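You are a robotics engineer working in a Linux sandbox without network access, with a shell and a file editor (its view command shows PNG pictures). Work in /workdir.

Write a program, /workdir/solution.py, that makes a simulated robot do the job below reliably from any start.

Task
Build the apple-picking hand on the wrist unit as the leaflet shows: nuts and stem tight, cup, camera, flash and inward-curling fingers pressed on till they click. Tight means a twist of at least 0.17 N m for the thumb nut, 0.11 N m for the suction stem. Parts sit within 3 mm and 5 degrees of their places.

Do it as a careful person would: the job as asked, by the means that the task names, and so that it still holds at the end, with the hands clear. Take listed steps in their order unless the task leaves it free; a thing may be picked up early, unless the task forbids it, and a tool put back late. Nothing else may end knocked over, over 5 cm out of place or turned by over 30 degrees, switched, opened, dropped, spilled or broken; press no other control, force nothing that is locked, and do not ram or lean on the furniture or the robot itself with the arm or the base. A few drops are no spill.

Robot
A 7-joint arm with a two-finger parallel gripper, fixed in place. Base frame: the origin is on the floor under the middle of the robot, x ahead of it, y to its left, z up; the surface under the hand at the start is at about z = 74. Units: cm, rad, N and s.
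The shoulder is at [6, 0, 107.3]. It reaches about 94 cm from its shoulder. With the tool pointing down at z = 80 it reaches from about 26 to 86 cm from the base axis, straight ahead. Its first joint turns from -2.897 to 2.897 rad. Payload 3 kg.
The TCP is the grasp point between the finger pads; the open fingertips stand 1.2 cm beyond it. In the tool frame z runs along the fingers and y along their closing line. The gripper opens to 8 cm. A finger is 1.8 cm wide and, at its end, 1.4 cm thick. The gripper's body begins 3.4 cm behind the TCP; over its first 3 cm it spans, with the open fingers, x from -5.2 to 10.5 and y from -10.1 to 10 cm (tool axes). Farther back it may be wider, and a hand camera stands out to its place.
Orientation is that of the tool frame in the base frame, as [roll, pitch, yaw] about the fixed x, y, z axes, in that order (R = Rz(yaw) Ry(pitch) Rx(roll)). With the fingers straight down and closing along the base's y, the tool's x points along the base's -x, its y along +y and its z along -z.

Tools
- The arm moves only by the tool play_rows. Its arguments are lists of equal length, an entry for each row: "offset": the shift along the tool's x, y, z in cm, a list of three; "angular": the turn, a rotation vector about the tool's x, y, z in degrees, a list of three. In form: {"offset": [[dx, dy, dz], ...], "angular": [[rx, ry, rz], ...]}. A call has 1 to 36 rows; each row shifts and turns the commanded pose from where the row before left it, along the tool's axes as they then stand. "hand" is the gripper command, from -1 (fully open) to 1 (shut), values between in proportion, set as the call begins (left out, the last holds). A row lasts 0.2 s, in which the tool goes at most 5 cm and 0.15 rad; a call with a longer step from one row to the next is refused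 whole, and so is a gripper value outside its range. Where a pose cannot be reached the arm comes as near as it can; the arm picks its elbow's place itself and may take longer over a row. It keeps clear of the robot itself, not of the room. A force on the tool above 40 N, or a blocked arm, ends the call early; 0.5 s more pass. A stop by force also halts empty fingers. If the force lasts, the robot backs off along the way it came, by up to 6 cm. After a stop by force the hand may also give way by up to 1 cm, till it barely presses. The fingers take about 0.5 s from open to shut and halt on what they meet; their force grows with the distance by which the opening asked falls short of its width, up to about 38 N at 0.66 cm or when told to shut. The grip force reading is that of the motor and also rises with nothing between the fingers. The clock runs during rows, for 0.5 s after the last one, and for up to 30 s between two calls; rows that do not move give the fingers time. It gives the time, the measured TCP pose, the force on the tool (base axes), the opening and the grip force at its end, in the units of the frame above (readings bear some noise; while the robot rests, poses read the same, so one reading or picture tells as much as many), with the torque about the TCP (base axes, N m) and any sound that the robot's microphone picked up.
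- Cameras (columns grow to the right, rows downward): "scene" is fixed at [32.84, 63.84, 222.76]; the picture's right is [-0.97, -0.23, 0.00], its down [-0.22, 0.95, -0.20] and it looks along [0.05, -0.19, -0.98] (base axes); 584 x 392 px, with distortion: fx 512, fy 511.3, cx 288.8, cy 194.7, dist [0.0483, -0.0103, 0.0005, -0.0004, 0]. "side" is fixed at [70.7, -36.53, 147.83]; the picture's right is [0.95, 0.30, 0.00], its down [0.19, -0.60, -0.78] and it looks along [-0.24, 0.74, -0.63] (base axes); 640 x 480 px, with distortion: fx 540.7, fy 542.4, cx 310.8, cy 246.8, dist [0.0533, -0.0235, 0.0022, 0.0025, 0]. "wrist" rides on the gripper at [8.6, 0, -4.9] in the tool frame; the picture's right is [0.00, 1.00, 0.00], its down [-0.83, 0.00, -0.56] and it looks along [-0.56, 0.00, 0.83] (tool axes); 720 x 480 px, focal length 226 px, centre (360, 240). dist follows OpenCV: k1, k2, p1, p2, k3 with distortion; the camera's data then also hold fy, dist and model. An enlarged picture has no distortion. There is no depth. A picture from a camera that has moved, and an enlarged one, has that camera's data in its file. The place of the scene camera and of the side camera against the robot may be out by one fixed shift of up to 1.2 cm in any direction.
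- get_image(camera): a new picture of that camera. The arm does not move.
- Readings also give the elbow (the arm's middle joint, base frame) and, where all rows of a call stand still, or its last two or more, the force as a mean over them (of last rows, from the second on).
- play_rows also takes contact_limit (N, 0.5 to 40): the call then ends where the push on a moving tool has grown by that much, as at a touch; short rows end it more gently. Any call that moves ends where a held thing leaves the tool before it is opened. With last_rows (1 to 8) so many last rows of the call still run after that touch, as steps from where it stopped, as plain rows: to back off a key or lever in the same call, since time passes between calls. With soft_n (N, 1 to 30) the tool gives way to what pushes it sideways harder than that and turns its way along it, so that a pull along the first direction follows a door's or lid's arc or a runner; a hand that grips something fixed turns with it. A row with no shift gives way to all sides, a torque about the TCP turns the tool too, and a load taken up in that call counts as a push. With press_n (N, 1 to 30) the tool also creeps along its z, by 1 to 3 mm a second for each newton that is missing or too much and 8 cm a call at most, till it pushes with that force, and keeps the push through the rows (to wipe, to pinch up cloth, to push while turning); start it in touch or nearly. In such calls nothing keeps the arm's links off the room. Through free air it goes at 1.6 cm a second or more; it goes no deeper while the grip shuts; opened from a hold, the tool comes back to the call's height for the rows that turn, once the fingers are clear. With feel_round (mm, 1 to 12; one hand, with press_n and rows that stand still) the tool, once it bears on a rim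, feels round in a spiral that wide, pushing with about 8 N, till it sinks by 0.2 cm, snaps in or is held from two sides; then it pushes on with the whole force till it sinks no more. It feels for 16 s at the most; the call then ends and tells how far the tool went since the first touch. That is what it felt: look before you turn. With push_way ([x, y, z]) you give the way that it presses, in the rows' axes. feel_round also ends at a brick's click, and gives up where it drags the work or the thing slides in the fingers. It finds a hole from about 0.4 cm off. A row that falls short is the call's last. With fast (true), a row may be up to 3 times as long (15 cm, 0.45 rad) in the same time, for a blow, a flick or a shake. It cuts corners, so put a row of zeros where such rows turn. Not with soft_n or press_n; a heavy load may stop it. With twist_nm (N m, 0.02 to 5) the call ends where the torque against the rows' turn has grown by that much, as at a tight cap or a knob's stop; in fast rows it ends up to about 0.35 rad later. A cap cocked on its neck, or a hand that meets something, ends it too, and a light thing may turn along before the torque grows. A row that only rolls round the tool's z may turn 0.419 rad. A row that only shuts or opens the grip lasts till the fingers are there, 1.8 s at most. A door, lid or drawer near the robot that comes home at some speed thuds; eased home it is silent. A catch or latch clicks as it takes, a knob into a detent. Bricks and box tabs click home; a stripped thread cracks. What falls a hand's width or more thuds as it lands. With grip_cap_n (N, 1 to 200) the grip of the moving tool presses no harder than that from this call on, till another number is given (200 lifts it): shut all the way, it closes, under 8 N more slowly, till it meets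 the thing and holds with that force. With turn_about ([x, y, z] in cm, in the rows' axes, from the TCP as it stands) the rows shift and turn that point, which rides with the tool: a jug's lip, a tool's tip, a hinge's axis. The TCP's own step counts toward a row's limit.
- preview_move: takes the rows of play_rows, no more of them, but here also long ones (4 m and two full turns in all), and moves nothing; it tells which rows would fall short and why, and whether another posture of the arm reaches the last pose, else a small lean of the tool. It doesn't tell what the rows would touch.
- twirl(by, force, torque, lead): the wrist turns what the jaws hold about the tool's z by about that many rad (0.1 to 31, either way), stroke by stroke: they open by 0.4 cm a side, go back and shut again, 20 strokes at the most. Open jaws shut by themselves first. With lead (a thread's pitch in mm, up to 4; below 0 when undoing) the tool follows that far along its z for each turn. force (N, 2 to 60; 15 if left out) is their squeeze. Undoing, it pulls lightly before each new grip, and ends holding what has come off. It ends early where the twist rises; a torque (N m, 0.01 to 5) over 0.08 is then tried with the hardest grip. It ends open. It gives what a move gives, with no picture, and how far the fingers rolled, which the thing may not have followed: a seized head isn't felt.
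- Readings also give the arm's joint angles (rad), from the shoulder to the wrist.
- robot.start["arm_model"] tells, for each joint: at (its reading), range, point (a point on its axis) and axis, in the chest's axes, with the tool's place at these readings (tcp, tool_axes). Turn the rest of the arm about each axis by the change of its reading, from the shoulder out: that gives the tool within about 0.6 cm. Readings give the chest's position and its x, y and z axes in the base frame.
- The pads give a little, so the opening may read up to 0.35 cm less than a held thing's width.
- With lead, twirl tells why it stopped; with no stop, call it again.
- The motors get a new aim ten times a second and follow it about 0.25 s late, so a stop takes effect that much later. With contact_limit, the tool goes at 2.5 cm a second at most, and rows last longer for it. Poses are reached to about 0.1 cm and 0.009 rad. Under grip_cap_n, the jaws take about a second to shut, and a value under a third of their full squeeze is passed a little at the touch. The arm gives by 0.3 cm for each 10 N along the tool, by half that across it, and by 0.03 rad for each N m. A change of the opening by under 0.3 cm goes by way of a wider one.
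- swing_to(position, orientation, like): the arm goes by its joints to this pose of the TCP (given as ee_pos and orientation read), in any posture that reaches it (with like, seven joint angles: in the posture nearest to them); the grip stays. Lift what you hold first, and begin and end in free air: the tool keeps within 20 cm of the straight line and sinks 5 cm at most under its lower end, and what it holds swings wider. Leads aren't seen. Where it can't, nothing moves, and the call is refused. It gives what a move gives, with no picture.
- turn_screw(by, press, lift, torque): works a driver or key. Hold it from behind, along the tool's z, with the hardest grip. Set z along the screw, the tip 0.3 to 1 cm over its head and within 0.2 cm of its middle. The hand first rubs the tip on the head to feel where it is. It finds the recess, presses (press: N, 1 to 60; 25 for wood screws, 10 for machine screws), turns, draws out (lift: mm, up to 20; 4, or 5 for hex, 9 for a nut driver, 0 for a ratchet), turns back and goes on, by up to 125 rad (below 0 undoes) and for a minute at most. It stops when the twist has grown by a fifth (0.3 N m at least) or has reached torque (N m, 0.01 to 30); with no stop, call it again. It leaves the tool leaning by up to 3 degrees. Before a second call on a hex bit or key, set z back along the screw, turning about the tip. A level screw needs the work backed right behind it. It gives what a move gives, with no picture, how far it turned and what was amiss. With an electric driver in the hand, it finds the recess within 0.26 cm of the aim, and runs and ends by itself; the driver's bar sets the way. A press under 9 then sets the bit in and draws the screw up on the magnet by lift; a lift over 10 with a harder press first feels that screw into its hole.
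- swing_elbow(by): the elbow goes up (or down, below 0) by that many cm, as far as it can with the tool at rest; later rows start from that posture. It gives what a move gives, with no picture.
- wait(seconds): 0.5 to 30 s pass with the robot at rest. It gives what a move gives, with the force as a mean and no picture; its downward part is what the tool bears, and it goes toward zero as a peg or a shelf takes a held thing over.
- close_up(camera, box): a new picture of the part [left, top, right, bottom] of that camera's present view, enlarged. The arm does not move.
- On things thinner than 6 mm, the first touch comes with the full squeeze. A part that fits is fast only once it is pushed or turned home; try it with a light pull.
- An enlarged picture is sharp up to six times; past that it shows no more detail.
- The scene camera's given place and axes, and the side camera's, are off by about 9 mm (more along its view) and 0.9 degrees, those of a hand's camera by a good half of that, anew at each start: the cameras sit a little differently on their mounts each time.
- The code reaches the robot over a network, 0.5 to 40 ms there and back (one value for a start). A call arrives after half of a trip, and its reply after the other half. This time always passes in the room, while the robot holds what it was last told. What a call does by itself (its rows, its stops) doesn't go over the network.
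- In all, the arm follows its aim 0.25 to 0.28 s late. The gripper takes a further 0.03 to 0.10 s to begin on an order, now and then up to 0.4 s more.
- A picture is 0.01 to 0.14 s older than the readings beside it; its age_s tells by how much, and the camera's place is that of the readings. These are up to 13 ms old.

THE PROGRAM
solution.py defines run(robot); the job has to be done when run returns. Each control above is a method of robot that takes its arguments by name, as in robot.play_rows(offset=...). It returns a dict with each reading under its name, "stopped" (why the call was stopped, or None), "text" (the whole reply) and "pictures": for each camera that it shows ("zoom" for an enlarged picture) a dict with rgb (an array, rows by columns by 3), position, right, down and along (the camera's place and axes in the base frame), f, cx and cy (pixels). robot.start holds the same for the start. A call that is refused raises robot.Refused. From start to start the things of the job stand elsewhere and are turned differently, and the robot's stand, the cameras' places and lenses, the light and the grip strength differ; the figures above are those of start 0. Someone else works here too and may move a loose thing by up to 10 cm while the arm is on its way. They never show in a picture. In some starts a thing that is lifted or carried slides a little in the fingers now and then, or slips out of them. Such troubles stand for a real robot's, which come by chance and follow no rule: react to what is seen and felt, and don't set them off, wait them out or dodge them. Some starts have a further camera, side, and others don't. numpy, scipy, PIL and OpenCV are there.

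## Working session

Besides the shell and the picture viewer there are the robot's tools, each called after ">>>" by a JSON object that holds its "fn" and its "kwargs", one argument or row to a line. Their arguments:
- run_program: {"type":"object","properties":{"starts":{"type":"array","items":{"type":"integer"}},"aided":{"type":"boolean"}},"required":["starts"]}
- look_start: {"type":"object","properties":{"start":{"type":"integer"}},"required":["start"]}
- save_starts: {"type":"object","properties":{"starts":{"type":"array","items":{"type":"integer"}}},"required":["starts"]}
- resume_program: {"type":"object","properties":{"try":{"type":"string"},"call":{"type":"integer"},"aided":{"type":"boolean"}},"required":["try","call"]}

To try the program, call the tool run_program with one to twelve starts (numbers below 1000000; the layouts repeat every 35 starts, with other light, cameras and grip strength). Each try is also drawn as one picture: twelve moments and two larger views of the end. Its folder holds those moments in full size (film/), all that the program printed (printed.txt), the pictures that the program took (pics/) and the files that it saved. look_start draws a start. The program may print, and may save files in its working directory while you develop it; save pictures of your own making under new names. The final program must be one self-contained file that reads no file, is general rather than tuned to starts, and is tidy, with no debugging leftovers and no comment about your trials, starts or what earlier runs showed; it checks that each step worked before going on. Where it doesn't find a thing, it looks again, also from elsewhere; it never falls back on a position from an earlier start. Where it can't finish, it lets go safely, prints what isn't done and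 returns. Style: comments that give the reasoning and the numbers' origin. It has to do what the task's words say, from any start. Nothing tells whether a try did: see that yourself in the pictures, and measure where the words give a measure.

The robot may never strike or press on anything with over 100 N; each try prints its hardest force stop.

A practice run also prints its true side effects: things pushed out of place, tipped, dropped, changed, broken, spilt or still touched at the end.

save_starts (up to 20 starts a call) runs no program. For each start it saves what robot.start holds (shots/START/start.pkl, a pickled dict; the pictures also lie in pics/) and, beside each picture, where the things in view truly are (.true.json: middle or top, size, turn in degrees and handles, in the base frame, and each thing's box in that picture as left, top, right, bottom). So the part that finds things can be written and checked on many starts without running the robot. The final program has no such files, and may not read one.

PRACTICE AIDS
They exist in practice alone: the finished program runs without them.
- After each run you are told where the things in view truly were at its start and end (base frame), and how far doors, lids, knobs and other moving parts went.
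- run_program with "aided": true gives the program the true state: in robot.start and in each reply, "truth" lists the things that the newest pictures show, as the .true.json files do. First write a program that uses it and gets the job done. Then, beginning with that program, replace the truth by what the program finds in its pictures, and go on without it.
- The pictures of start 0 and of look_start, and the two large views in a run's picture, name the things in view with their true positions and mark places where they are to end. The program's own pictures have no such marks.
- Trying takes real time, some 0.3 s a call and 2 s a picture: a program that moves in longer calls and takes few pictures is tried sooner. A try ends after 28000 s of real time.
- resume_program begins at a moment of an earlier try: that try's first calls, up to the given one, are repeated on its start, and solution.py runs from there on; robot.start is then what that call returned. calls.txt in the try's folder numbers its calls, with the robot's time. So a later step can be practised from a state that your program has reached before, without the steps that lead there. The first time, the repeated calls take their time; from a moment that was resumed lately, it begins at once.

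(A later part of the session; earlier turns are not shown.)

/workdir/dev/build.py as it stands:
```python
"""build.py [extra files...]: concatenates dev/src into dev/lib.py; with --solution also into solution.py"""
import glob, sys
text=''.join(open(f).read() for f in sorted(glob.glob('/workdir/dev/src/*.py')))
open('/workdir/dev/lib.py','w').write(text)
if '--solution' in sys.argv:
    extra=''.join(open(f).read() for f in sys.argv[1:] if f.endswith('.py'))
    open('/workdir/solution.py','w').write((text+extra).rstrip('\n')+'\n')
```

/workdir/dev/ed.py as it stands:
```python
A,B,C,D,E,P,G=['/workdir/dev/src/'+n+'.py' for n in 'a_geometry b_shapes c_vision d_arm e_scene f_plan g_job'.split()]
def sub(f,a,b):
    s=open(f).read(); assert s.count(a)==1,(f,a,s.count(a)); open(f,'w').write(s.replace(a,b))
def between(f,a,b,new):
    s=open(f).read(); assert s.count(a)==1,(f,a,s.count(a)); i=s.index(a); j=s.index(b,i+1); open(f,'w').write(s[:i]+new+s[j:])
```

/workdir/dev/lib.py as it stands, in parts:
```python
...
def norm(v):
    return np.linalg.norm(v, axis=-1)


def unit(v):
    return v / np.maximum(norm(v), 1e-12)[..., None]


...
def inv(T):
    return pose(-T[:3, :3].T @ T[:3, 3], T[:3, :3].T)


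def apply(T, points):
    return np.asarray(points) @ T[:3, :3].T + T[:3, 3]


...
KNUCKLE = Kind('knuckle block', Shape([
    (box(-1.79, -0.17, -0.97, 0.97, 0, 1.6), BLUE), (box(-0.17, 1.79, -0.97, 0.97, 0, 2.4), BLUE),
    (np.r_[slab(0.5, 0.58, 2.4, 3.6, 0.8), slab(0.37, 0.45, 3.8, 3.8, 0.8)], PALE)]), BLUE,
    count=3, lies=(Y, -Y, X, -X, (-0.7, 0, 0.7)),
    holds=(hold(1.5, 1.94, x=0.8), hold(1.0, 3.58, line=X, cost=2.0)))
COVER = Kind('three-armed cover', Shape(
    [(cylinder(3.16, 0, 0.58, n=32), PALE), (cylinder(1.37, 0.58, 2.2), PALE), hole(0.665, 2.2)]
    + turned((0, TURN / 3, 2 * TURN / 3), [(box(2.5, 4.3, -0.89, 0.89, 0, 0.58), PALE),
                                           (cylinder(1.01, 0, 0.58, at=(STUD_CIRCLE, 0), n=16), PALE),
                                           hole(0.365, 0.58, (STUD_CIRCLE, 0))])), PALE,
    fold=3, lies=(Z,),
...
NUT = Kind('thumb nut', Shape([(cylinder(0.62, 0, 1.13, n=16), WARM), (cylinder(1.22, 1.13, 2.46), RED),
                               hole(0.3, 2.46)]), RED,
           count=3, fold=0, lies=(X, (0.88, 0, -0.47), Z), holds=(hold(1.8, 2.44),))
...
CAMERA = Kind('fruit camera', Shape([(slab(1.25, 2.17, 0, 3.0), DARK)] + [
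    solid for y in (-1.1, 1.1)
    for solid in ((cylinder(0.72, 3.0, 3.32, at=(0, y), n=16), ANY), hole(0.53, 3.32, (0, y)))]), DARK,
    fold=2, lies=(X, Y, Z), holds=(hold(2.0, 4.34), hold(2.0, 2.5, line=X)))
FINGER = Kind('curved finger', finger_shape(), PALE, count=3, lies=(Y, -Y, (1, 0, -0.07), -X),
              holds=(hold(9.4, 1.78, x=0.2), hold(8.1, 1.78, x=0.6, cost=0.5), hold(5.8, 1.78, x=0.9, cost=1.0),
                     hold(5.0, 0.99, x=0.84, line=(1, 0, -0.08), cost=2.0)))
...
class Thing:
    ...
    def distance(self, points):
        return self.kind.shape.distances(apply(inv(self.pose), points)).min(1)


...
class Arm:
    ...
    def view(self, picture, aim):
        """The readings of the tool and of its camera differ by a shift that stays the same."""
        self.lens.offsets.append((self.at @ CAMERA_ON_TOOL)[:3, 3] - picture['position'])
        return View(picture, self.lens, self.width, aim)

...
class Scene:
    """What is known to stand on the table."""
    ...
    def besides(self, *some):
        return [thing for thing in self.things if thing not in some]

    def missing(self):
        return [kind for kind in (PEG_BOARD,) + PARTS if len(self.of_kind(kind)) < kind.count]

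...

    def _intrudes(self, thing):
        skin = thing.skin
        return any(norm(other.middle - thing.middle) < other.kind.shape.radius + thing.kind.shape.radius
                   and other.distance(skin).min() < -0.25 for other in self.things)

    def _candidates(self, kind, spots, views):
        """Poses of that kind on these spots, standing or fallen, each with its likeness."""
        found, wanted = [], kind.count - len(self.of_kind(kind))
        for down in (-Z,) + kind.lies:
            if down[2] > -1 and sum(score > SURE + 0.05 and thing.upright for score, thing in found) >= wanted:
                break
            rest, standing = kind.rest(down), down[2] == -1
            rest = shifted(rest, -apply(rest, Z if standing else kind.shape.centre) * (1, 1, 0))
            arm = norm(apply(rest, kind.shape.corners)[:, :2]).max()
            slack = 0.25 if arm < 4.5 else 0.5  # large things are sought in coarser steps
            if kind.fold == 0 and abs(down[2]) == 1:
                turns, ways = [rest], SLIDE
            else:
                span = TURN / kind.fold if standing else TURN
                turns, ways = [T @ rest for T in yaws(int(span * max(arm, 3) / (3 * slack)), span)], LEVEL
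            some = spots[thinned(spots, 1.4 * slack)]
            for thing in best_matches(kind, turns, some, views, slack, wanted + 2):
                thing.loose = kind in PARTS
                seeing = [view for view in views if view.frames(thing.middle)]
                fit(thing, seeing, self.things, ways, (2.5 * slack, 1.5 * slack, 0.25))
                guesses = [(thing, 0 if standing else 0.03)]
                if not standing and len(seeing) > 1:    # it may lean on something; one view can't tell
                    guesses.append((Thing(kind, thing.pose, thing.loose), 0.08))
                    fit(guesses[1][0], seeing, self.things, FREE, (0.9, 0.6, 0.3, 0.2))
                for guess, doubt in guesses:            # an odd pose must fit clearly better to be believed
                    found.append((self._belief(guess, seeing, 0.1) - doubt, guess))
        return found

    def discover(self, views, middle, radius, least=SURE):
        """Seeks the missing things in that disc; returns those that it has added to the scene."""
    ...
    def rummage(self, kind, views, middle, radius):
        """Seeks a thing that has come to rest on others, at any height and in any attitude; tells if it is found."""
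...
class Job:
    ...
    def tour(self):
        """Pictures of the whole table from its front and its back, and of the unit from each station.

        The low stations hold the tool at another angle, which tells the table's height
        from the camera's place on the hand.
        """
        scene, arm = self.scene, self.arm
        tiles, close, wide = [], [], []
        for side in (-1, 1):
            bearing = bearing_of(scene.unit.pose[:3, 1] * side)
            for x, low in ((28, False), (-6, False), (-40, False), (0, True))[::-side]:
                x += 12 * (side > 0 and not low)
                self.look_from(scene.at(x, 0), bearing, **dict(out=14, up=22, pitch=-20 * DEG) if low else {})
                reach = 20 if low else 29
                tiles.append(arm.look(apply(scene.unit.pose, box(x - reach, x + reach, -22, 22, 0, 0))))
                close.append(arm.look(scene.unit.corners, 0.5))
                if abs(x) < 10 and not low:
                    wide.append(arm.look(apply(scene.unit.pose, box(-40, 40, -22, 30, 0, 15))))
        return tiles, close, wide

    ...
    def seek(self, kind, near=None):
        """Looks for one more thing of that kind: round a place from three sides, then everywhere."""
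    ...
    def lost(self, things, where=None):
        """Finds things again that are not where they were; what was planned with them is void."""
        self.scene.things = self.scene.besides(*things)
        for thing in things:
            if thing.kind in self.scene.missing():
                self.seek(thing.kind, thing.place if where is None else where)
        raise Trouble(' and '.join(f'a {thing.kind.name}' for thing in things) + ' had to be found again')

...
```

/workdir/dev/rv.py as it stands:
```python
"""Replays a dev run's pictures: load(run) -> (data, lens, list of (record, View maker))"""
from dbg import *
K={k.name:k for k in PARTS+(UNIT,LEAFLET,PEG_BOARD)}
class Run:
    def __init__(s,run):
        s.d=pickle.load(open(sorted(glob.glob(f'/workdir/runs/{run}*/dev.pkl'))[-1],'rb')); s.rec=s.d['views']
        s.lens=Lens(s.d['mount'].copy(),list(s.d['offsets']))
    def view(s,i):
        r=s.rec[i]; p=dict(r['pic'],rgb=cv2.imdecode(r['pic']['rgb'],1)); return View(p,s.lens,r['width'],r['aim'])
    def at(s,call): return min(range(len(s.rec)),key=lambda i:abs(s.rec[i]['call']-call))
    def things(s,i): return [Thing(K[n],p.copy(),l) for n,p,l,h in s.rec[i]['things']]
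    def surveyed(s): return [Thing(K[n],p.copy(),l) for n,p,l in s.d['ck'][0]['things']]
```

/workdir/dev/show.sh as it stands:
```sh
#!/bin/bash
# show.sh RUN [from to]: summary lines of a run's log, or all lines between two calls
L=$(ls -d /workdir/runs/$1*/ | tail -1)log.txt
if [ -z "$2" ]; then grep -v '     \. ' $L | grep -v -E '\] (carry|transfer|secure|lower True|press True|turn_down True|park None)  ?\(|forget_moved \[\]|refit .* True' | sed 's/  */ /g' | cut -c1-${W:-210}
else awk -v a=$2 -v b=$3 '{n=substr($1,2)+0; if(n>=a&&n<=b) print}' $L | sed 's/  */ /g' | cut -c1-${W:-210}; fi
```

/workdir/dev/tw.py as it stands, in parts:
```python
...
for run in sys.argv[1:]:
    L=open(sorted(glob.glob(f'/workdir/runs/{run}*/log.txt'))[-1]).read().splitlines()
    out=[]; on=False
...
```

```bash
cd /workdir; for r in 018_start4 018_start16; do echo == $r; W=250 dev/show.sh $r | grep -E 'TEST|after|take vs|trouble|hold|REPLAN|rummage' | sed 's/np.float64//; s/ cost [0-9.+]*//; s/laden 1 //' | cut -c1-290; done
```

```text
== 018_start4
[27 31/304] DRAGTEST drive gear DRAG drive gear from [-10.8 12.09 0. ] y90.0 t0.0 tool [-10.89 12.42 2.75] y90.0 t0.0 run [-4.24 4.24 0. ] ['[-10.85 12.06 0.8 ] y86.0 t0']
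[40 95/333] after a drive gear had to be found again ['[-20.45 12.96 0.8 ] y93.0 t0']
[41 95/334] DRAGTEST knuckle block DRAG knuckle block from [-36.6 10.59 0. ] y-6.1 t0.0 tool [-36.16 10.65 5. ] y90.0 t0.0 run [-6. 0. 0.] ['[-29.56 -16.64 1.9 ] y-146.0 t0', '[-20.36 0.26 1.9 ] y-36.0 t0', '[-36.65 10.56 1.9 ] y-96.0 t0']
[55 129/366] after a knuckle block had to be found again ['[-29.56 -16.64 1.9 ] y-146.0 t0', '[-20.36 0.26 1.9 ] y-36.0 t0', '[-36.56 4.86 1.9 ] y-99.0 t0']
[56 129/368] DRAGTEST thumb nut DRAG thumb nut from [42.34 6.49 0. ] y90.0 t0.0 tool [42.34 7.08 3.91] y60.0 t20.0 run [-5.54 2.3 0. ] ['[24.94 -7.55 1.2 ] y-169.0 t0', '[42.25 6.45 1.2 ] y123.0 t0', '[ 15.34 -12.64 1.2 ] y156.0 t0']
[71 167/401] after a thumb nut had to be found again ['[24.94 -7.55 1.2 ] y-169.0 t0', '[40.14 1.15 1.2 ] y123.0 t0', '[ 15.34 -12.64 1.2 ] y156.0 t0']
[72 167/404] DRAGTEST fruit camera DRAG fruit camera from [ -4.98 -12.21 0. ] y-175.1 t0.0 tool [ -5.13 -12.63 4.52] y180.0 t0.0 run [-5.54 2.3 0. ] ['[ -5.06 -12.24 1.6 ] y-85.0 t0']
[86 198/433] after a fruit camera had to be found again ['[ -6.86 -16.14 1.6 ] y-86.0 t0']
[87 198/435] DRAGTEST three-armed cover DRAG three-armed cover from [ 9.26 12.75 0. ] y153.9 t0.0 tool [ 9.2 12.64 3.41] y180.0 t0.0 run [-4.24 -4.24 0. ] ['[ 9.35 11.46 1.1 ] y-86.0 t0']
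[101 230/474] after a three-armed cover had to be found again ['[12.65 8.16 1.1 ] y-86.0 t0']
[102 230/476] DRAGTEST flash head DRAG flash head from [20.89 -0.99 0. ] y90.0 t0.0 tool [20.87 -0.98 4.47] y150.0 t0.0 run [-4.24 4.24 0. ] ['[20.84 -1.05 1.6 ] y-107.0 t0']
[116 264/506] after a flash head had to be found again ['[17.34 -4.54 1.6 ] y-106.0 t0']
[117 264/509] DRAGTEST curved finger DRAG curved finger from [38.81 12.78 0. ] y172.6 t0.0 tool [39.04 12.72 12.33] y105.0 t40.0 run [-6. 0. 0.] ['[ 1.64 -16.54 5.4 ] y121.0 t0', '[38.75 12.75 5.4 ] y83.0 t0', '[18.05 15.46 5.4 ] y70.0 t0']
[131 294/552] after a curved finger had to be found again ['[ 1.64 -16.54 5.4 ] y121.0 t0', '[39.55 7.95 1. ] y71.0 t91', '[18.05 15.46 5.4 ] y70.0 t0']
[132 294/553] DRAGTEST curved finger None ['[ 1.64 -16.54 5.4 ] y121.0 t0', '[39.55 7.95 1. ] y71.0 t91', '[18.05 15.46 5.4 ] y70.0 t0']
[133 294/555] DRAGTEST curved finger None ['[ 1.64 -16.54 5.4 ] y121.0 t0', '[39.55 7.95 1. ] y71.0 t91', '[18.05 15.46 5.4 ] y70.0 t0']
[134 294/561] ROUGHTEST curved finger ('ROUGH curved finger from [41.36 13.08 0.99] y160.9 t90.0 grasp [-0.26 -1.64 9.98] lean 24/24 open 2.8 to [39.4 -9.61 0.99] y175.9 t90.0', (30.00000000000003)) ['[ 1.64 -16.54 
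[145 328/578] take vs plan [ 0.83 -1.89 -0.49] [ 6.05 2.24 10.98] bias [-0.01 -0. 0.01] [-0. 0.06 -0. ] 0.39/0.3 0.59/0.5 0.00/0.0 0.46/0.5 0.43/0.0 0.57/0.4 0.00/0.1 0.33/0.3 0.09/0.3 0.18/0.3 0.05/0.2 0.59/0.5 (1s)
[149 336/595] hold curved finger foot [ 0.02 -0. -0.04] turn [-0. -0.44 -0. ] 0.19/0.8 0.13/1.0 0.23/0.8 0.21/0.2 0.13/0.4 0.35/0.1 0.13/0.4 0.15/0.4 0.26/0.1 0.32/0.1 0.11/0.5 0.34/0.1
[149 336/595] carry REPLAN ROUGH curved finger from [40.21 -9.71 2.86] y165.2 t89.6 grasp [-0.43 -1.31 10.29] lean -1/26 open 0.0 laden 0 to [40.41 -9.78 0.99] y165.0 t90.0 (4s)
[158 348/608] after ['[ 1.64 -16.54 5.4 ] y121.0 t0', '[ 38.34 -14.95 1. ] y83.0 t91', '[18.05 15.46 5.4 ] y70.0 t0']
[159 348/615] ROUGHTEST curved finger ('ROUGH curved finger from [39.05 -9.54 0.99] y172.8 t90.0 grasp [ 0.49 -0.8 7.91] lean 0/0 open 4.8 to [ 34.71 -18.32 0.99] y-52.2 t90.0', (60.00000000000001)) ['[ 1.64 -16.54
[171 373/638] take vs plan [ 4.63 -4.58 -0.33] [ -2.94 1.02 -45.89] bias [ 0.32 -0. -0.21] [-0. 0.39 -0. ] 0.12/0.9 0.09/0.7 0.12/0.9 0.13/0.7 0.20/0.9 0.12/0.6 0.74/0.7 0.75/0.7 (1s)
[175 384/653] hold curved finger foot [-0.22 0. 0.27] turn [-0. -1.03 -0. ] 0.68/1.0 0.63/1.0 0.70/1.0
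[175 384/653] carry REPLAN ROUGH curved finger from [ 37.51 -20.03 2.68] y-15.2 t88.9 grasp [ 0.43 -0.86 8.5 ] lean -1/3 open 0.0 laden 0 to [ 37.59 -20.23 0.99] y-15.0 t90.0 (1s)
[184 394/665] after ['[ 1.64 -16.54 5.4 ] y121.0 t0', '[ 38.84 -15.35 1. ] y-108.0 t91', '[18.05 15.46 5.4 ] y70.0 t0']
[185 394/671] ROUGHTEST curved finger ('ROUGH curved finger from [ 37.21 -20.5 0.99] y-17.9 t90.0 grasp [ 0.49 -0.8 7.91] lean 0/0 open 4.8 to [ 34.17 -17.46 0.99] y-62.9 t90.0', (60.00000000000001)) ['[ 1.64 -16.5
[197 416/690] take vs plan [ 4.56 -4.52 -0.07] [ -0.44 0.81 -45.17] bias [-0. 0. -0.] [-0. 0. -0.] 0.08/0.9 0.08/0.9 0.12/0.9 0.08/0.7 0.18/0.9 0.08/0.6 0.89/0.7 0.89/0.7 (1s)
[201 425/704] hold curved finger foot [0. 0. 0.] turn [0. 0. 0.] 0.85/1.0
[201 425/704] carry REPLAN ROUGH curved finger from [ 40.33 -19.74 3. ] y-29.7 t90.0 grasp [ 0.41 -0.86 8.47] lean -1/1 open 0.0 laden 0 to [ 40.28 -19.69 0.99] y-30.0 t90.0 (1s)
[210 435/715] after ['[ 1.64 -16.54 5.4 ] y121.0 t0', '[ 43.04 -14.85 1. ] y-121.0 t91', '[18.05 15.46 5.4 ] y70.0 t0']
[211 435/721] ROUGHTEST knuckle block ('ROUGH knuckle block from [-36.56 4.94 0. ] y-8.0 t0.0 grasp [ 0.01 -0.04 1.66] lean 0/0 open 5.6 to [-47. -6.99 0. ] y67.0 t0.0', (14.999999999999998)) ['[-29.56 -16.64 1.9 ] 
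[223 458/742] take vs plan [ 0.28 -0. -0. ] [ 0. -0.01 -17.7 ] bias [ 0.06 -0. -0.03] [0. 0.26 0. ] 0.82/1.0 0.84/1.0 (1s)
[227 467/761] hold knuckle block foot [0. 0. 0.] turn [0. 0. 0.] 0.81/1.0
[227 467/761] carry REPLAN ROUGH knuckle block from [-46.92 -6.93 2. ] y90.1 t0.1 grasp [0.01 0.24 1.66] lean -1/0 open 0.0 laden 0 to [-47. -6.99 0. ] y90.0 t0.0 (1s)
[236 476/771] after ['[-29.56 -16.64 1.9 ] y-146.0 t0', '[-20.36 0.26 1.9 ] y-36.0 t0', '[-46.86 -7.03 1.9 ] y-3.0 t0']
[237 476/777] ROUGHTEST fruit camera ('ROUGH fruit camera from [ -6.8 -16.11 0. ] y-175.8 t0.0 grasp [0.03 0.01 2.82] lean 0/0 open 6.4 to [-35. 1.01 0. ] y-40.8 t0.0', (14.999999999999995)) ['[ -6.86 -16.14 1.6 ] y
[249 498/800] take vs plan [ 0.06 -0.03 0.17] [-0. -0. -0.1] bias [-0.04 -0. 0. ] [-0. -1.94 0. ] 0.78/1.0 0.79/1.0 (1s)
[253 509/815] hold fruit camera foot [0. 0. 0.] turn [0. 0. 0.] 0.80/1.0
[262 518/829] after ['[-35.16 0.86 1.6 ] y49.0 t0']
[263 518/833] ROUGHTEST thumb nut ('ROUGH thumb nut from [39.83 1.02 0. ] y90.0 t0.0 grasp [0.01 0. 2.33] lean 0/0 open 4.0 to [35. -5.01 0. ] y75.0 t0.0', (29.999999999999996)) ['[24.94 -7.55 1.2 ] y-169.0 t0', '[3
[275 540/857] take vs plan [-0.02 0. -0.01] [-0.07 0.01 15. ] bias [ 0.18 0. -0.11] [0. 2.01 0. ] 0.67/1.0 0.69/1.0 0.68/1.0 (1s)
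[279 547/870] hold thumb nut foot [0. 0. 0.] turn [0. 0. 0.] 0.72/1.0
[279 547/870] carry REPLAN ROUGH thumb nut from [35.13 -4.93 2.01] y60.2 t0.2 grasp [-0.01 -0. 2.32] lean -1/0 open 0.0 laden 0 to [35. -5.01 0. ] y60.0 t0.0 (1s)
[288 556/884] after ['[24.94 -7.55 1.2 ] y-169.0 t0', '[34.94 -4.95 1.2 ] y129.0 t0', '[ 15.34 -12.64 1.2 ] y156.0 t0']
== 018_start16
[28 39/392] DRAGTEST drive gear DRAG drive gear from [-28.21 11.1 0. ] y45.0 t0.0 tool [-28.05 11.39 2.75] y45.0 t0.0 run [-4.24 -4.24 0. ] ['[-28.21 11.02 0.79] y100.0 t0']
[43 108/429] after a drive gear had to be found again ['[-28.21 6.07 0.79] y100.0 t0']
[44 108/430] DRAGTEST knuckle block DRAG knuckle block from [-35.19 7.96 0. ] y83.7 t0.0 tool [-35.24 8.4 5. ] y45.0 t0.0 run [-6. 0. 0.] ['[-35.14 7.91 1.89] y39.0 t0', '[-14.99 -7.86 1.89] y-123.0 t0', '[-20.08 -15.36 1.89] y-137.0 t0']
[58 140/460] after a knuckle block had to be found again ['[-38.89 4.3 1.89] y39.0 t0', '[-14.99 -7.86 1.89] y-123.0 t0', '[-20.08 -15.36 1.89] y-137.0 t0']
[59 140/463] DRAGTEST thumb nut None ['[20.22 -9.13 1.19] y119.0 t0', '[46.24 6.28 1.19] y-157.0 t0', '[ 35.5 -15.78 1.19] y145.0 t0']
[60 140/465] DRAGTEST fruit camera DRAG fruit camera from [ 2.65 14.67 0. ] y172.3 t0.0 tool [ 2.41 14.3 4.52] y60.0 t0.0 run [-6. 0. 0.] ['[ 2.69 14.62 1.59] y-52.0 t0']
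[74 176/498] after a fruit camera had to be found again ['[-0.5 11.87 1.59] y-53.0 t0']
[75 176/500] DRAGTEST three-armed cover DRAG three-armed cover from [-16.04 12.33 0. ] y110.7 t0.0 tool [-16.16 12.3 3.41] y45.0 t0.0 run [-5.54 -2.3 0. ] ['[-16.48 13.42 1.09] y156.0 t0']
[89 211/540] after a three-armed cover had to be found again ['[-18.1 9.67 1.09] y156.0 t0']
[90 211/542] DRAGTEST flash head DRAG flash head from [32.04 -8.4 0. ] y45.0 t0.0 tool [32.03 -8.37 4.47] y120.0 t0.0 run [0. 6. 0.] ['[32.03 -8.36 1.59] y-163.0 t0']
[104 246/572] after a flash head had to be found again ['[29.49 -6.24 1.59] y-162.0 t0']
[105 246/574] DRAGTEST curved finger DRAG curved finger from [40.52 1.41 0. ] y63.0 t0.0 tool [40.47 1.21 12.03] y45.0 t0.0 run [-5.54 -2.3 0. ] ['[40.52 1.4 5.39] y18.0 t0', '[12.94 4.65 5.39] y-50.0 t0', '[23.76 7.84 6.59] y-56.0 t0']
[119 279/630] after a curved finger had to be found again ['[38.18 -3.34 1.19] y18.0 t87', '[12.94 4.65 5.39] y-50.0 t0', '[23.76 7.84 6.59] y-56.0 t0']
[120 279/632] DRAGTEST curved finger DRAG curved finger from [40.58 1.51 0.99] y63.2 t87.4 tool [37.94 -3.3 3.81] y45.0 t0.0 run [-4.24 -4.24 0. ] ['[38.18 -3.34 1.19] y18.0 t87', '[12.94 4.65 5.39] y-50.0 t0', '[23.76 7.84 6.59] y-56.0 t0']
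[134 325/685] after a curved finger had to be found again ['[38.11 -9.2 1.19] y19.0 t87', '[12.94 4.65 5.39] y-50.0 t0', '[23.76 7.84 6.59] y-56.0 t0']
[135 325/687] DRAGTEST curved finger DRAG curved finger from [40.5 -4.43 0.99] y63.5 t87.4 tool [37.88 -9.25 3.81] y45.0 t0.0 run [ 2.3 -5.54 0. ] ['[38.11 -9.2 1.19] y19.0 t87', '[12.94 4.65 5.39] y-50.0 t0', '[23.76 7.84 6.59] y-56.0 t0']
[149 372/747] after a curved finger had to be found again ['[ 42.57 -11.26 1.19] y22.0 t87', '[12.94 4.65 5.39] y-50.0 t0', '[23.76 7.84 6.59] y-56.0 t0']
[150 372/755] ROUGHTEST curved finger ('ROUGH curved finger from [44.72 -6.28 0.99] y66.7 t87.4 grasp [ 1.14 -0. 5.01] lean 0/0 open 4.7 to [-53.05 -10.59 0.99] y156.7 t87.4', (29.966199184776666)) ['[ 42.57 -11.26
[161 408/780] take vs plan [-0.71 2.49 -0.06] [ -0.25 0.74 -30.23] bias [ 0. -0. 0.] [ 0. 0. -0.] 0.18/0.7 0.11/0.7 0.16/0.9 0.14/0.6 0.89/1.0 0.89/1.0 (1s)
[165 420/803] hold curved finger foot [0. 0. 0.] turn [0. 0. 0.] 0.91/1.0
[165 420/803] carry REPLAN ROUGH curved finger from [-53.51 -12.81 2.98] y-179.1 t87.3 grasp [1.01 0.01 5.07] lean -1/1 open 0.0 laden 0 to [-53.49 -12.73 0.99] y-180.0 t87.4 (1s)
[174 429/818] after ['[-48.01 -12.74 1.19] y135.0 t87', '[12.94 4.65 5.39] y-50.0 t0', '[23.76 7.84 6.59] y-56.0 t0']
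[175 429/827] ROUGHTEST curved finger ('ROUGH curved finger from [-53.44 -12.7 0.99] y180.0 t87.4 grasp [1.14 0.05 4.92] lean 0/0 open 8.0 to [-51.91 -16.55 0.99] y-135.0 t87.4', (59.89873523614902)) ['[-48.01 -12.
[187 455/856] take vs plan [-2.17 -4.2 -0.03] [ 0.43 1.05 60.25] bias [-0. 0. 0.] [ 0. 0. -0.] 0.12/0.7 0.12/0.8 0.12/0.7 0.19/0.8 0.10/0.6 0.16/0.9 0.12/0.8 0.95/0.9 0.95/0.9 (1s)
[191 464/875] hold curved finger foot [0. 0. 0.] turn [0. 0. 0.] 0.89/1.0
[191 464/875] carry REPLAN ROUGH curved finger from [-53.47 -12.81 3.02] y178.9 t87.4 grasp [ 1.04 -0.01 4.73] lean -1/1 open 0.0 laden 0 to [-53.49 -12.73 0.99] y-180.0 t87.4 (1s)
[200 474/888] after ['[-48.01 -12.74 1.19] y135.0 t87', '[12.94 4.65 5.39] y-50.0 t0', '[23.76 7.84 6.59] y-56.0 t0']
[201 474/895] ROUGHTEST curved finger ('ROUGH curved finger from [-53.41 -12.7 0.99] y179.8 t87.4 grasp [1.14 0.05 4.92] lean 0/0 open 8.0 to [-51.92 -16.54 0.99] y-135.2 t87.4', (59.89873523614902)) ['[-48.01 -12.
[213 499/924] take vs plan [-2.62 -4.19 -0.1 ] [ 0.43 0.56 60.14] bias [0. 0. 0.] [-0. 0. -0.] 0.07/0.7 0.12/0.7 0.11/0.7 0.15/0.9 0.10/0.7 0.15/0.9 0.12/0.8 0.93/1.0 0.93/1.0 (1s)
[217 508/946] hold curved finger foot [0. 0. 0.] turn [0. 0. 0.] 0.91/1.0
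[217 508/946] carry REPLAN ROUGH curved finger from [-53.48 -12.66 2.86] y-177.2 t87.3 grasp [ 0.97 -0.01 5.16] lean -1/1 open 0.0 laden 0 to [-53.49 -12.73 0.99] y-180.0 t87.4 (1s)
[226 517/960] after ['[-48.08 -12.67 1.19] y135.0 t87', '[12.94 4.65 5.39] y-50.0 t0', '[23.76 7.84 6.59] y-56.0 t0']
[227 517/965] ROUGHTEST knuckle block ('ROUGH knuckle block from [-38.83 4.3 0. ] y85.4 t0.0 grasp [0.02 0.08 1.66] lean 0/0 open 5.6 to [-45.25 1.41 0. ] y85.4 t0.0', (15.000000000000005)) ['[-38.89 4.3 1.89] y39.0
[239 537/990] take vs plan [-0.01 0.03 -0.09] [-0. 0. -0.02] bias [ 0.04 0. -0.01] [-0. 0.67 -0. ] 0.77/1.0 0.77/1.0 (1s)
[243 544/1004] hold knuckle block foot [0. 0. 0.] turn [0. 0. 0.] 0.81/1.0
[252 553/1020] after ['[-45.4 1.47 1.89] y39.0 t0', '[-14.99 -7.86 1.89] y-123.0 t0', '[-20.08 -15.36 1.89] y-137.0 t0']
[253 553/1025] ROUGHTEST fruit camera ('ROUGH fruit camera from [-0.54 11.9 0. ] y172.5 t0.0 grasp [0. 0.01 2.82] lean 0/0 open 4.6 to [ 11.31 -15.56 0. ] y7.5 t0.0', (14.999999999999998)) ['[-0.5 11.87 1.59] y-53.0
[265 575/1052] take vs plan [ 0.11 0.01 -0.03] [ -0. 0.02 -15.05] bias [ 0.12 0. -0.05] [0. 0.57 0. ] 0.78/1.0 0.78/1.0 (1s)
[269 587/1074] hold fruit camera foot [0. 0. 0.] turn [0. 0. 0.] 0.79/1.0
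[269 587/1074] carry REPLAN ROUGH fruit camera from [ 11.37 -15.57 1.89] y15.1 t0.3 grasp [0.01 0.11 2.79] lean -1/0 open 0.0 laden 0 to [ 11.31 -15.56 0. ] y15.0 t0.0 (1s)
[278 596/1090] after ['[ 11.17 -15.5 1.59] y150.0 t0']
[279 596/1095] ROUGHTEST thumb nut ('ROUGH thumb nut from [46.25 6.22 0. ] y45.0 t0.0 grasp [-0.41 0.24 2.16] lean 38/38 open 4.0 to [ 45.26 -15.56 0. ] y-30.0 t0.0', (29.999999999999996)) ['[20.22 -9.13 1.19] y119.
[291 617/1121] take vs plan [-0.09 0.03 -0.08] [-0. -0. -0.] bias [ 0.02 0. -0.06] [-0. -1.08 0. ] 0.77/1.0 0.79/1.0 (1s)
[295 626/1136] hold thumb nut foot [0. 0. 0.] turn [0. 0. 0.] 0.76/1.0
[304 635/1151] after ['[20.22 -9.13 1.19] y119.0 t0', '[ 45.33 -15.57 1.19] y128.0 t0', '[ 35.5 -15.78 1.19] y145.0 t0']
```

```bash
cd /workdir/dev; export OMP_NUM_THREADS=1 OPENBLAS_NUM_THREADS=1; cat > e2.py <<'E'
from ed import *
between(E, "    def _intrudes(self, thing):", "    def _candidates(", '''    def _intrudes(self, thing):
        """Whether it reaches over 0.25 cm into the table or a known thing, as a second sighting of one does."""
        shape = thing.kind.shape
        core = apply(thing.pose, shape.face - 0.25 * shape.normal)
        near = [other for other in self.things if norm(other.middle - thing.middle) < other.kind.shape.radius + shape.radius]
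        return core[:, 2].min() < self.table - 0.1 or any(other.distance(core).min() < 0 for other in near)

''')
sub(G, '''        scene, arm = self.scene, self.arm

        def found(''', '''        scene, arm = self.scene, self.arm
        if kind not in scene.missing():
            return True

        def found(''')
sub(G, '''            if thing.kind in self.scene.missing():
                self.seek(thing.kind, thing.place if where is None else where)
''', '''            self.seek(thing.kind, thing.place if where is None else where)
''')
E
python3 e2.py; cd ..; python3 dev/build.py; cat > /tmp/g.py <<'E'
import sys; sys.path.insert(0,'/workdir/dev')
from rv import *
import lib
R=Run('018_start17'); ck=R.d['ck'][0]
idx=[i for i,r in enumerate(R.rec) if 323<=r['call']<=328]; 
T=R.things(idx[0]); S=Scene(T[0]); S.things=T; S.outline=ck['outline']; print([(apply(inv(S.unit.pose),t.place).round(1),t.loose) for t in T if t.kind is FINGER])
V=[R.view(i) for i in idx]; near=V[0].aim.copy(); near[2]=S.table
f=S.discover(V,near,17); print([(apply(inv(S.unit.pose),t.middle).round(1)) for t in f]); S.things=S.besides(*f)
idx=[i for i,r in enumerate(R.rec) if 341<=r['call']<=366]; V=[R.view(i) for i in idx]; close=[V[i] for i in (1,3,6,8,10,12,14,17)]
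m=lib.matches
def mm(kind,turns,spots,views,slack):
    print(kind.name,len(turns),len(spots),len(views),len(np.unique(np.floor(spots[:, :2] / 10), axis=0))); t0=time.time(); r=m(kind,turns[:20],spots,views,slack); print('est',(time.time()-t0)*len(turns)/20); return r
lib.matches=mm
for k in (FINGER,COVER,KNUCKLE,CAMERA,NUT): S.rummage(k,close[1:-1],S.unit.place,16)
E
python3 /tmp/g.py
```

```text
[(array([41. ,  2.9,  0. ]), True), (array([0. , 4.6, 8.2]), False)]
[array([ 36.6, -13.2,   5.4])]
curved finger 2772 2227 6 13
est 1745.7193799972533
three-armed cover 1432 2397 6 14
est 1104.406694984436
knuckle block 2540 179 6 3
est 292.24424386024475
fruit camera 1628 1569 6 8
est 455.60929799079895
thumb nut 49 1842 6 9
est 17.168787813186647
```

```bash
cd /workdir; grep -H -E 'rummage|DROPPED' runs/01[5-8]*/log.txt | sed 's/runs\///; s/\/log.txt//; s/  */ /g' | grep -B1 rummage | cut -c1-260; ls runs/018_start13/pics | grep png | tail -45 | tr '\n' ' '
```

```text
015_start16:[142 262/1042] DROPPED three-armed cover from [-1.06 -2.47 12.54] y30.0 t0.6 to ['[-15.91 -12.6 1.08] y-12.0 t180']
015_start16:[175 316/2020] rummage three-armed cover False False 0.20/1.8 0.21/2.3 0.25/2.7 0.19/3.3 0.25/3.0 0.17/1.8 0.18/2.9 0.20/2.1 0.22/3.0 0.21/3.9 (808s)
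015_start16:[175 316/2493] rummage three-armed cover True [-6.07 21.15 3.02] y-0.6 t55.0 0.43/2.7 0.33/2.0 0.48/1.2 0.28/2.3 0.51/3.0 0.36/1.3 0.53/3.0 0.48/2.8 0.41/2.1 0.46/2.3 (393s)
015_start16:[354 660/3100] DROPPED thumb nut from [-1.97 1.76 12.58] y165.0 t0.1 to ['[4.17 2.39 9.28] y135.0 t0', '[-2.12 1.76 7.58] y120.0 t26', '[-4.17 2.39 9.28] y-168.0 t0']
015_start16:[387 717/3268] rummage thumb nut True [-1.63 2.08 6.48] y-120.6 t25.5 0.73/4.5 0.74/4.6 0.73/4.6 0.73/4.5 0.43/3.8 0.37/4.5 0.43/4.0 0.39/4.2 0.43/4.6 0.45/4.6 (23s)
--
015_start3:[41 92/714] DROPPED drive gear from [-3.27 3.14 12.59] y120.0 t0.2 to ['[-0.51 3.74 7.26] y-114.0 t156']
015_start3:[73 131/815] rummage drive gear True [-0.91 3.75 6.56] y19.4 t25.3 0.61/5.8 0.61/5.8 0.34/5.1 0.34/5.0 0.32/4.0 0.37/5.5 0.37/5.6 0.60/5.7 0.57/5.6 0.61/5.7 (12s)
--
017_start17:[691 1099/1759] DROPPED suction cup from [-12.52 -2.87 12.37] y149.9 t0.0 to ['[-95.19 -68.44 -72.29] y-163.0 t82']
017_start17:[723 1139/1830] rummage suction cup False False (3s)
017_start17:[723 1139/1831] rummage suction cup False False (1s)
--
018_start17:[322 509/859] DROPPED curved finger from [ 36.45 -13.05 12.44] y-26.9 t0.1 to ['[ 36.56 -13.14 5.38] y-71.0 t0', '[ 0.01 4.49 13.58] y45.0 t0', '[41.02 2.91 5.38] y170.0 t0']
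018_start17:[366 603/2881] rummage curved finger True [-0.01 4.54 8.25] y90.1 t0.2 0.81/2.5 0.30/4.2 0.50/2.0 (1025s)
018_start17:[404 714/3358] DROPPED curved finger from [18.82 -0.11 12.53] y-30.1 t0.3 to ['[-4.02 -2.37 13.58] y165.0 t0', '[ 0.01 4.49 13.58] y45.0 t0', '[18.89 -0.26 5.38] y-74.0 t0']
018_start17:[437 752/4507] rummage curved finger True [-0.01 4.53 8.24] y90.3 t0.3 0.79/1.9 0.71/2.8 (985s)
018_start17:[475 850/5710] rummage curved finger True [-4.01 -2.36 8.23] y-149.3 t0.1 0.81/1.9 0.80/2.7 (870s)
018_start17:[539 1012/7121] rummage curved finger True [0.01 4.52 8.26] y90.1 t0.2 0.81/1.9 (1007s)
196_zoom.png 203_scene.png 206_zoom.png 208_zoom.png 210_zoom.png 213_zoom.png 215_zoom.png 220_zoom.png 226_zoom.png 234_zoom.png 237_zoom.png 239_zoom.png 244_zoom.png 250_zoom.png 260_zoom.png 265_zoom.png 267_zoom.png 269_zoom.png 273_zoom.png 275_zoom.png 277_zoom.png 280_zoom.png 282_zoom.png 284_zoom.png 287_zoom.png 290_zoom.png 292_zoom.png 295_zoom.png 296_zoom.png 298_zoom.png 299_zoom.png 300_zoom.png 302_zoom.png 303_zoom.png 305_zoom.png 306_zoom.png 308_zoom.png 309_zoom.png 311_zoom.png 312_zoom.png 314_zoom.png 315_zoom.png 316_zoom.png 320_zoom.png 321_zoom.png 
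```

```bash
cd /workdir; python3 - <<'E'
import cv2,numpy as np
n=['206','208','210','237','239','265','267','269','273','284','296','312']
ims=[]
for k in n:
    im=cv2.resize(cv2.imread(f'runs/018_start13/pics/{k}_zoom.png'),(480,320)); cv2.putText(im,k,(3,16),0,0.6,(0,255,255),2); ims.append(im)
cv2.imwrite('/tmp/o.png',np.vstack([np.hstack(ims[i:i+4]) for i in (0,4,8)]))
E
```

```text
(no output)
```

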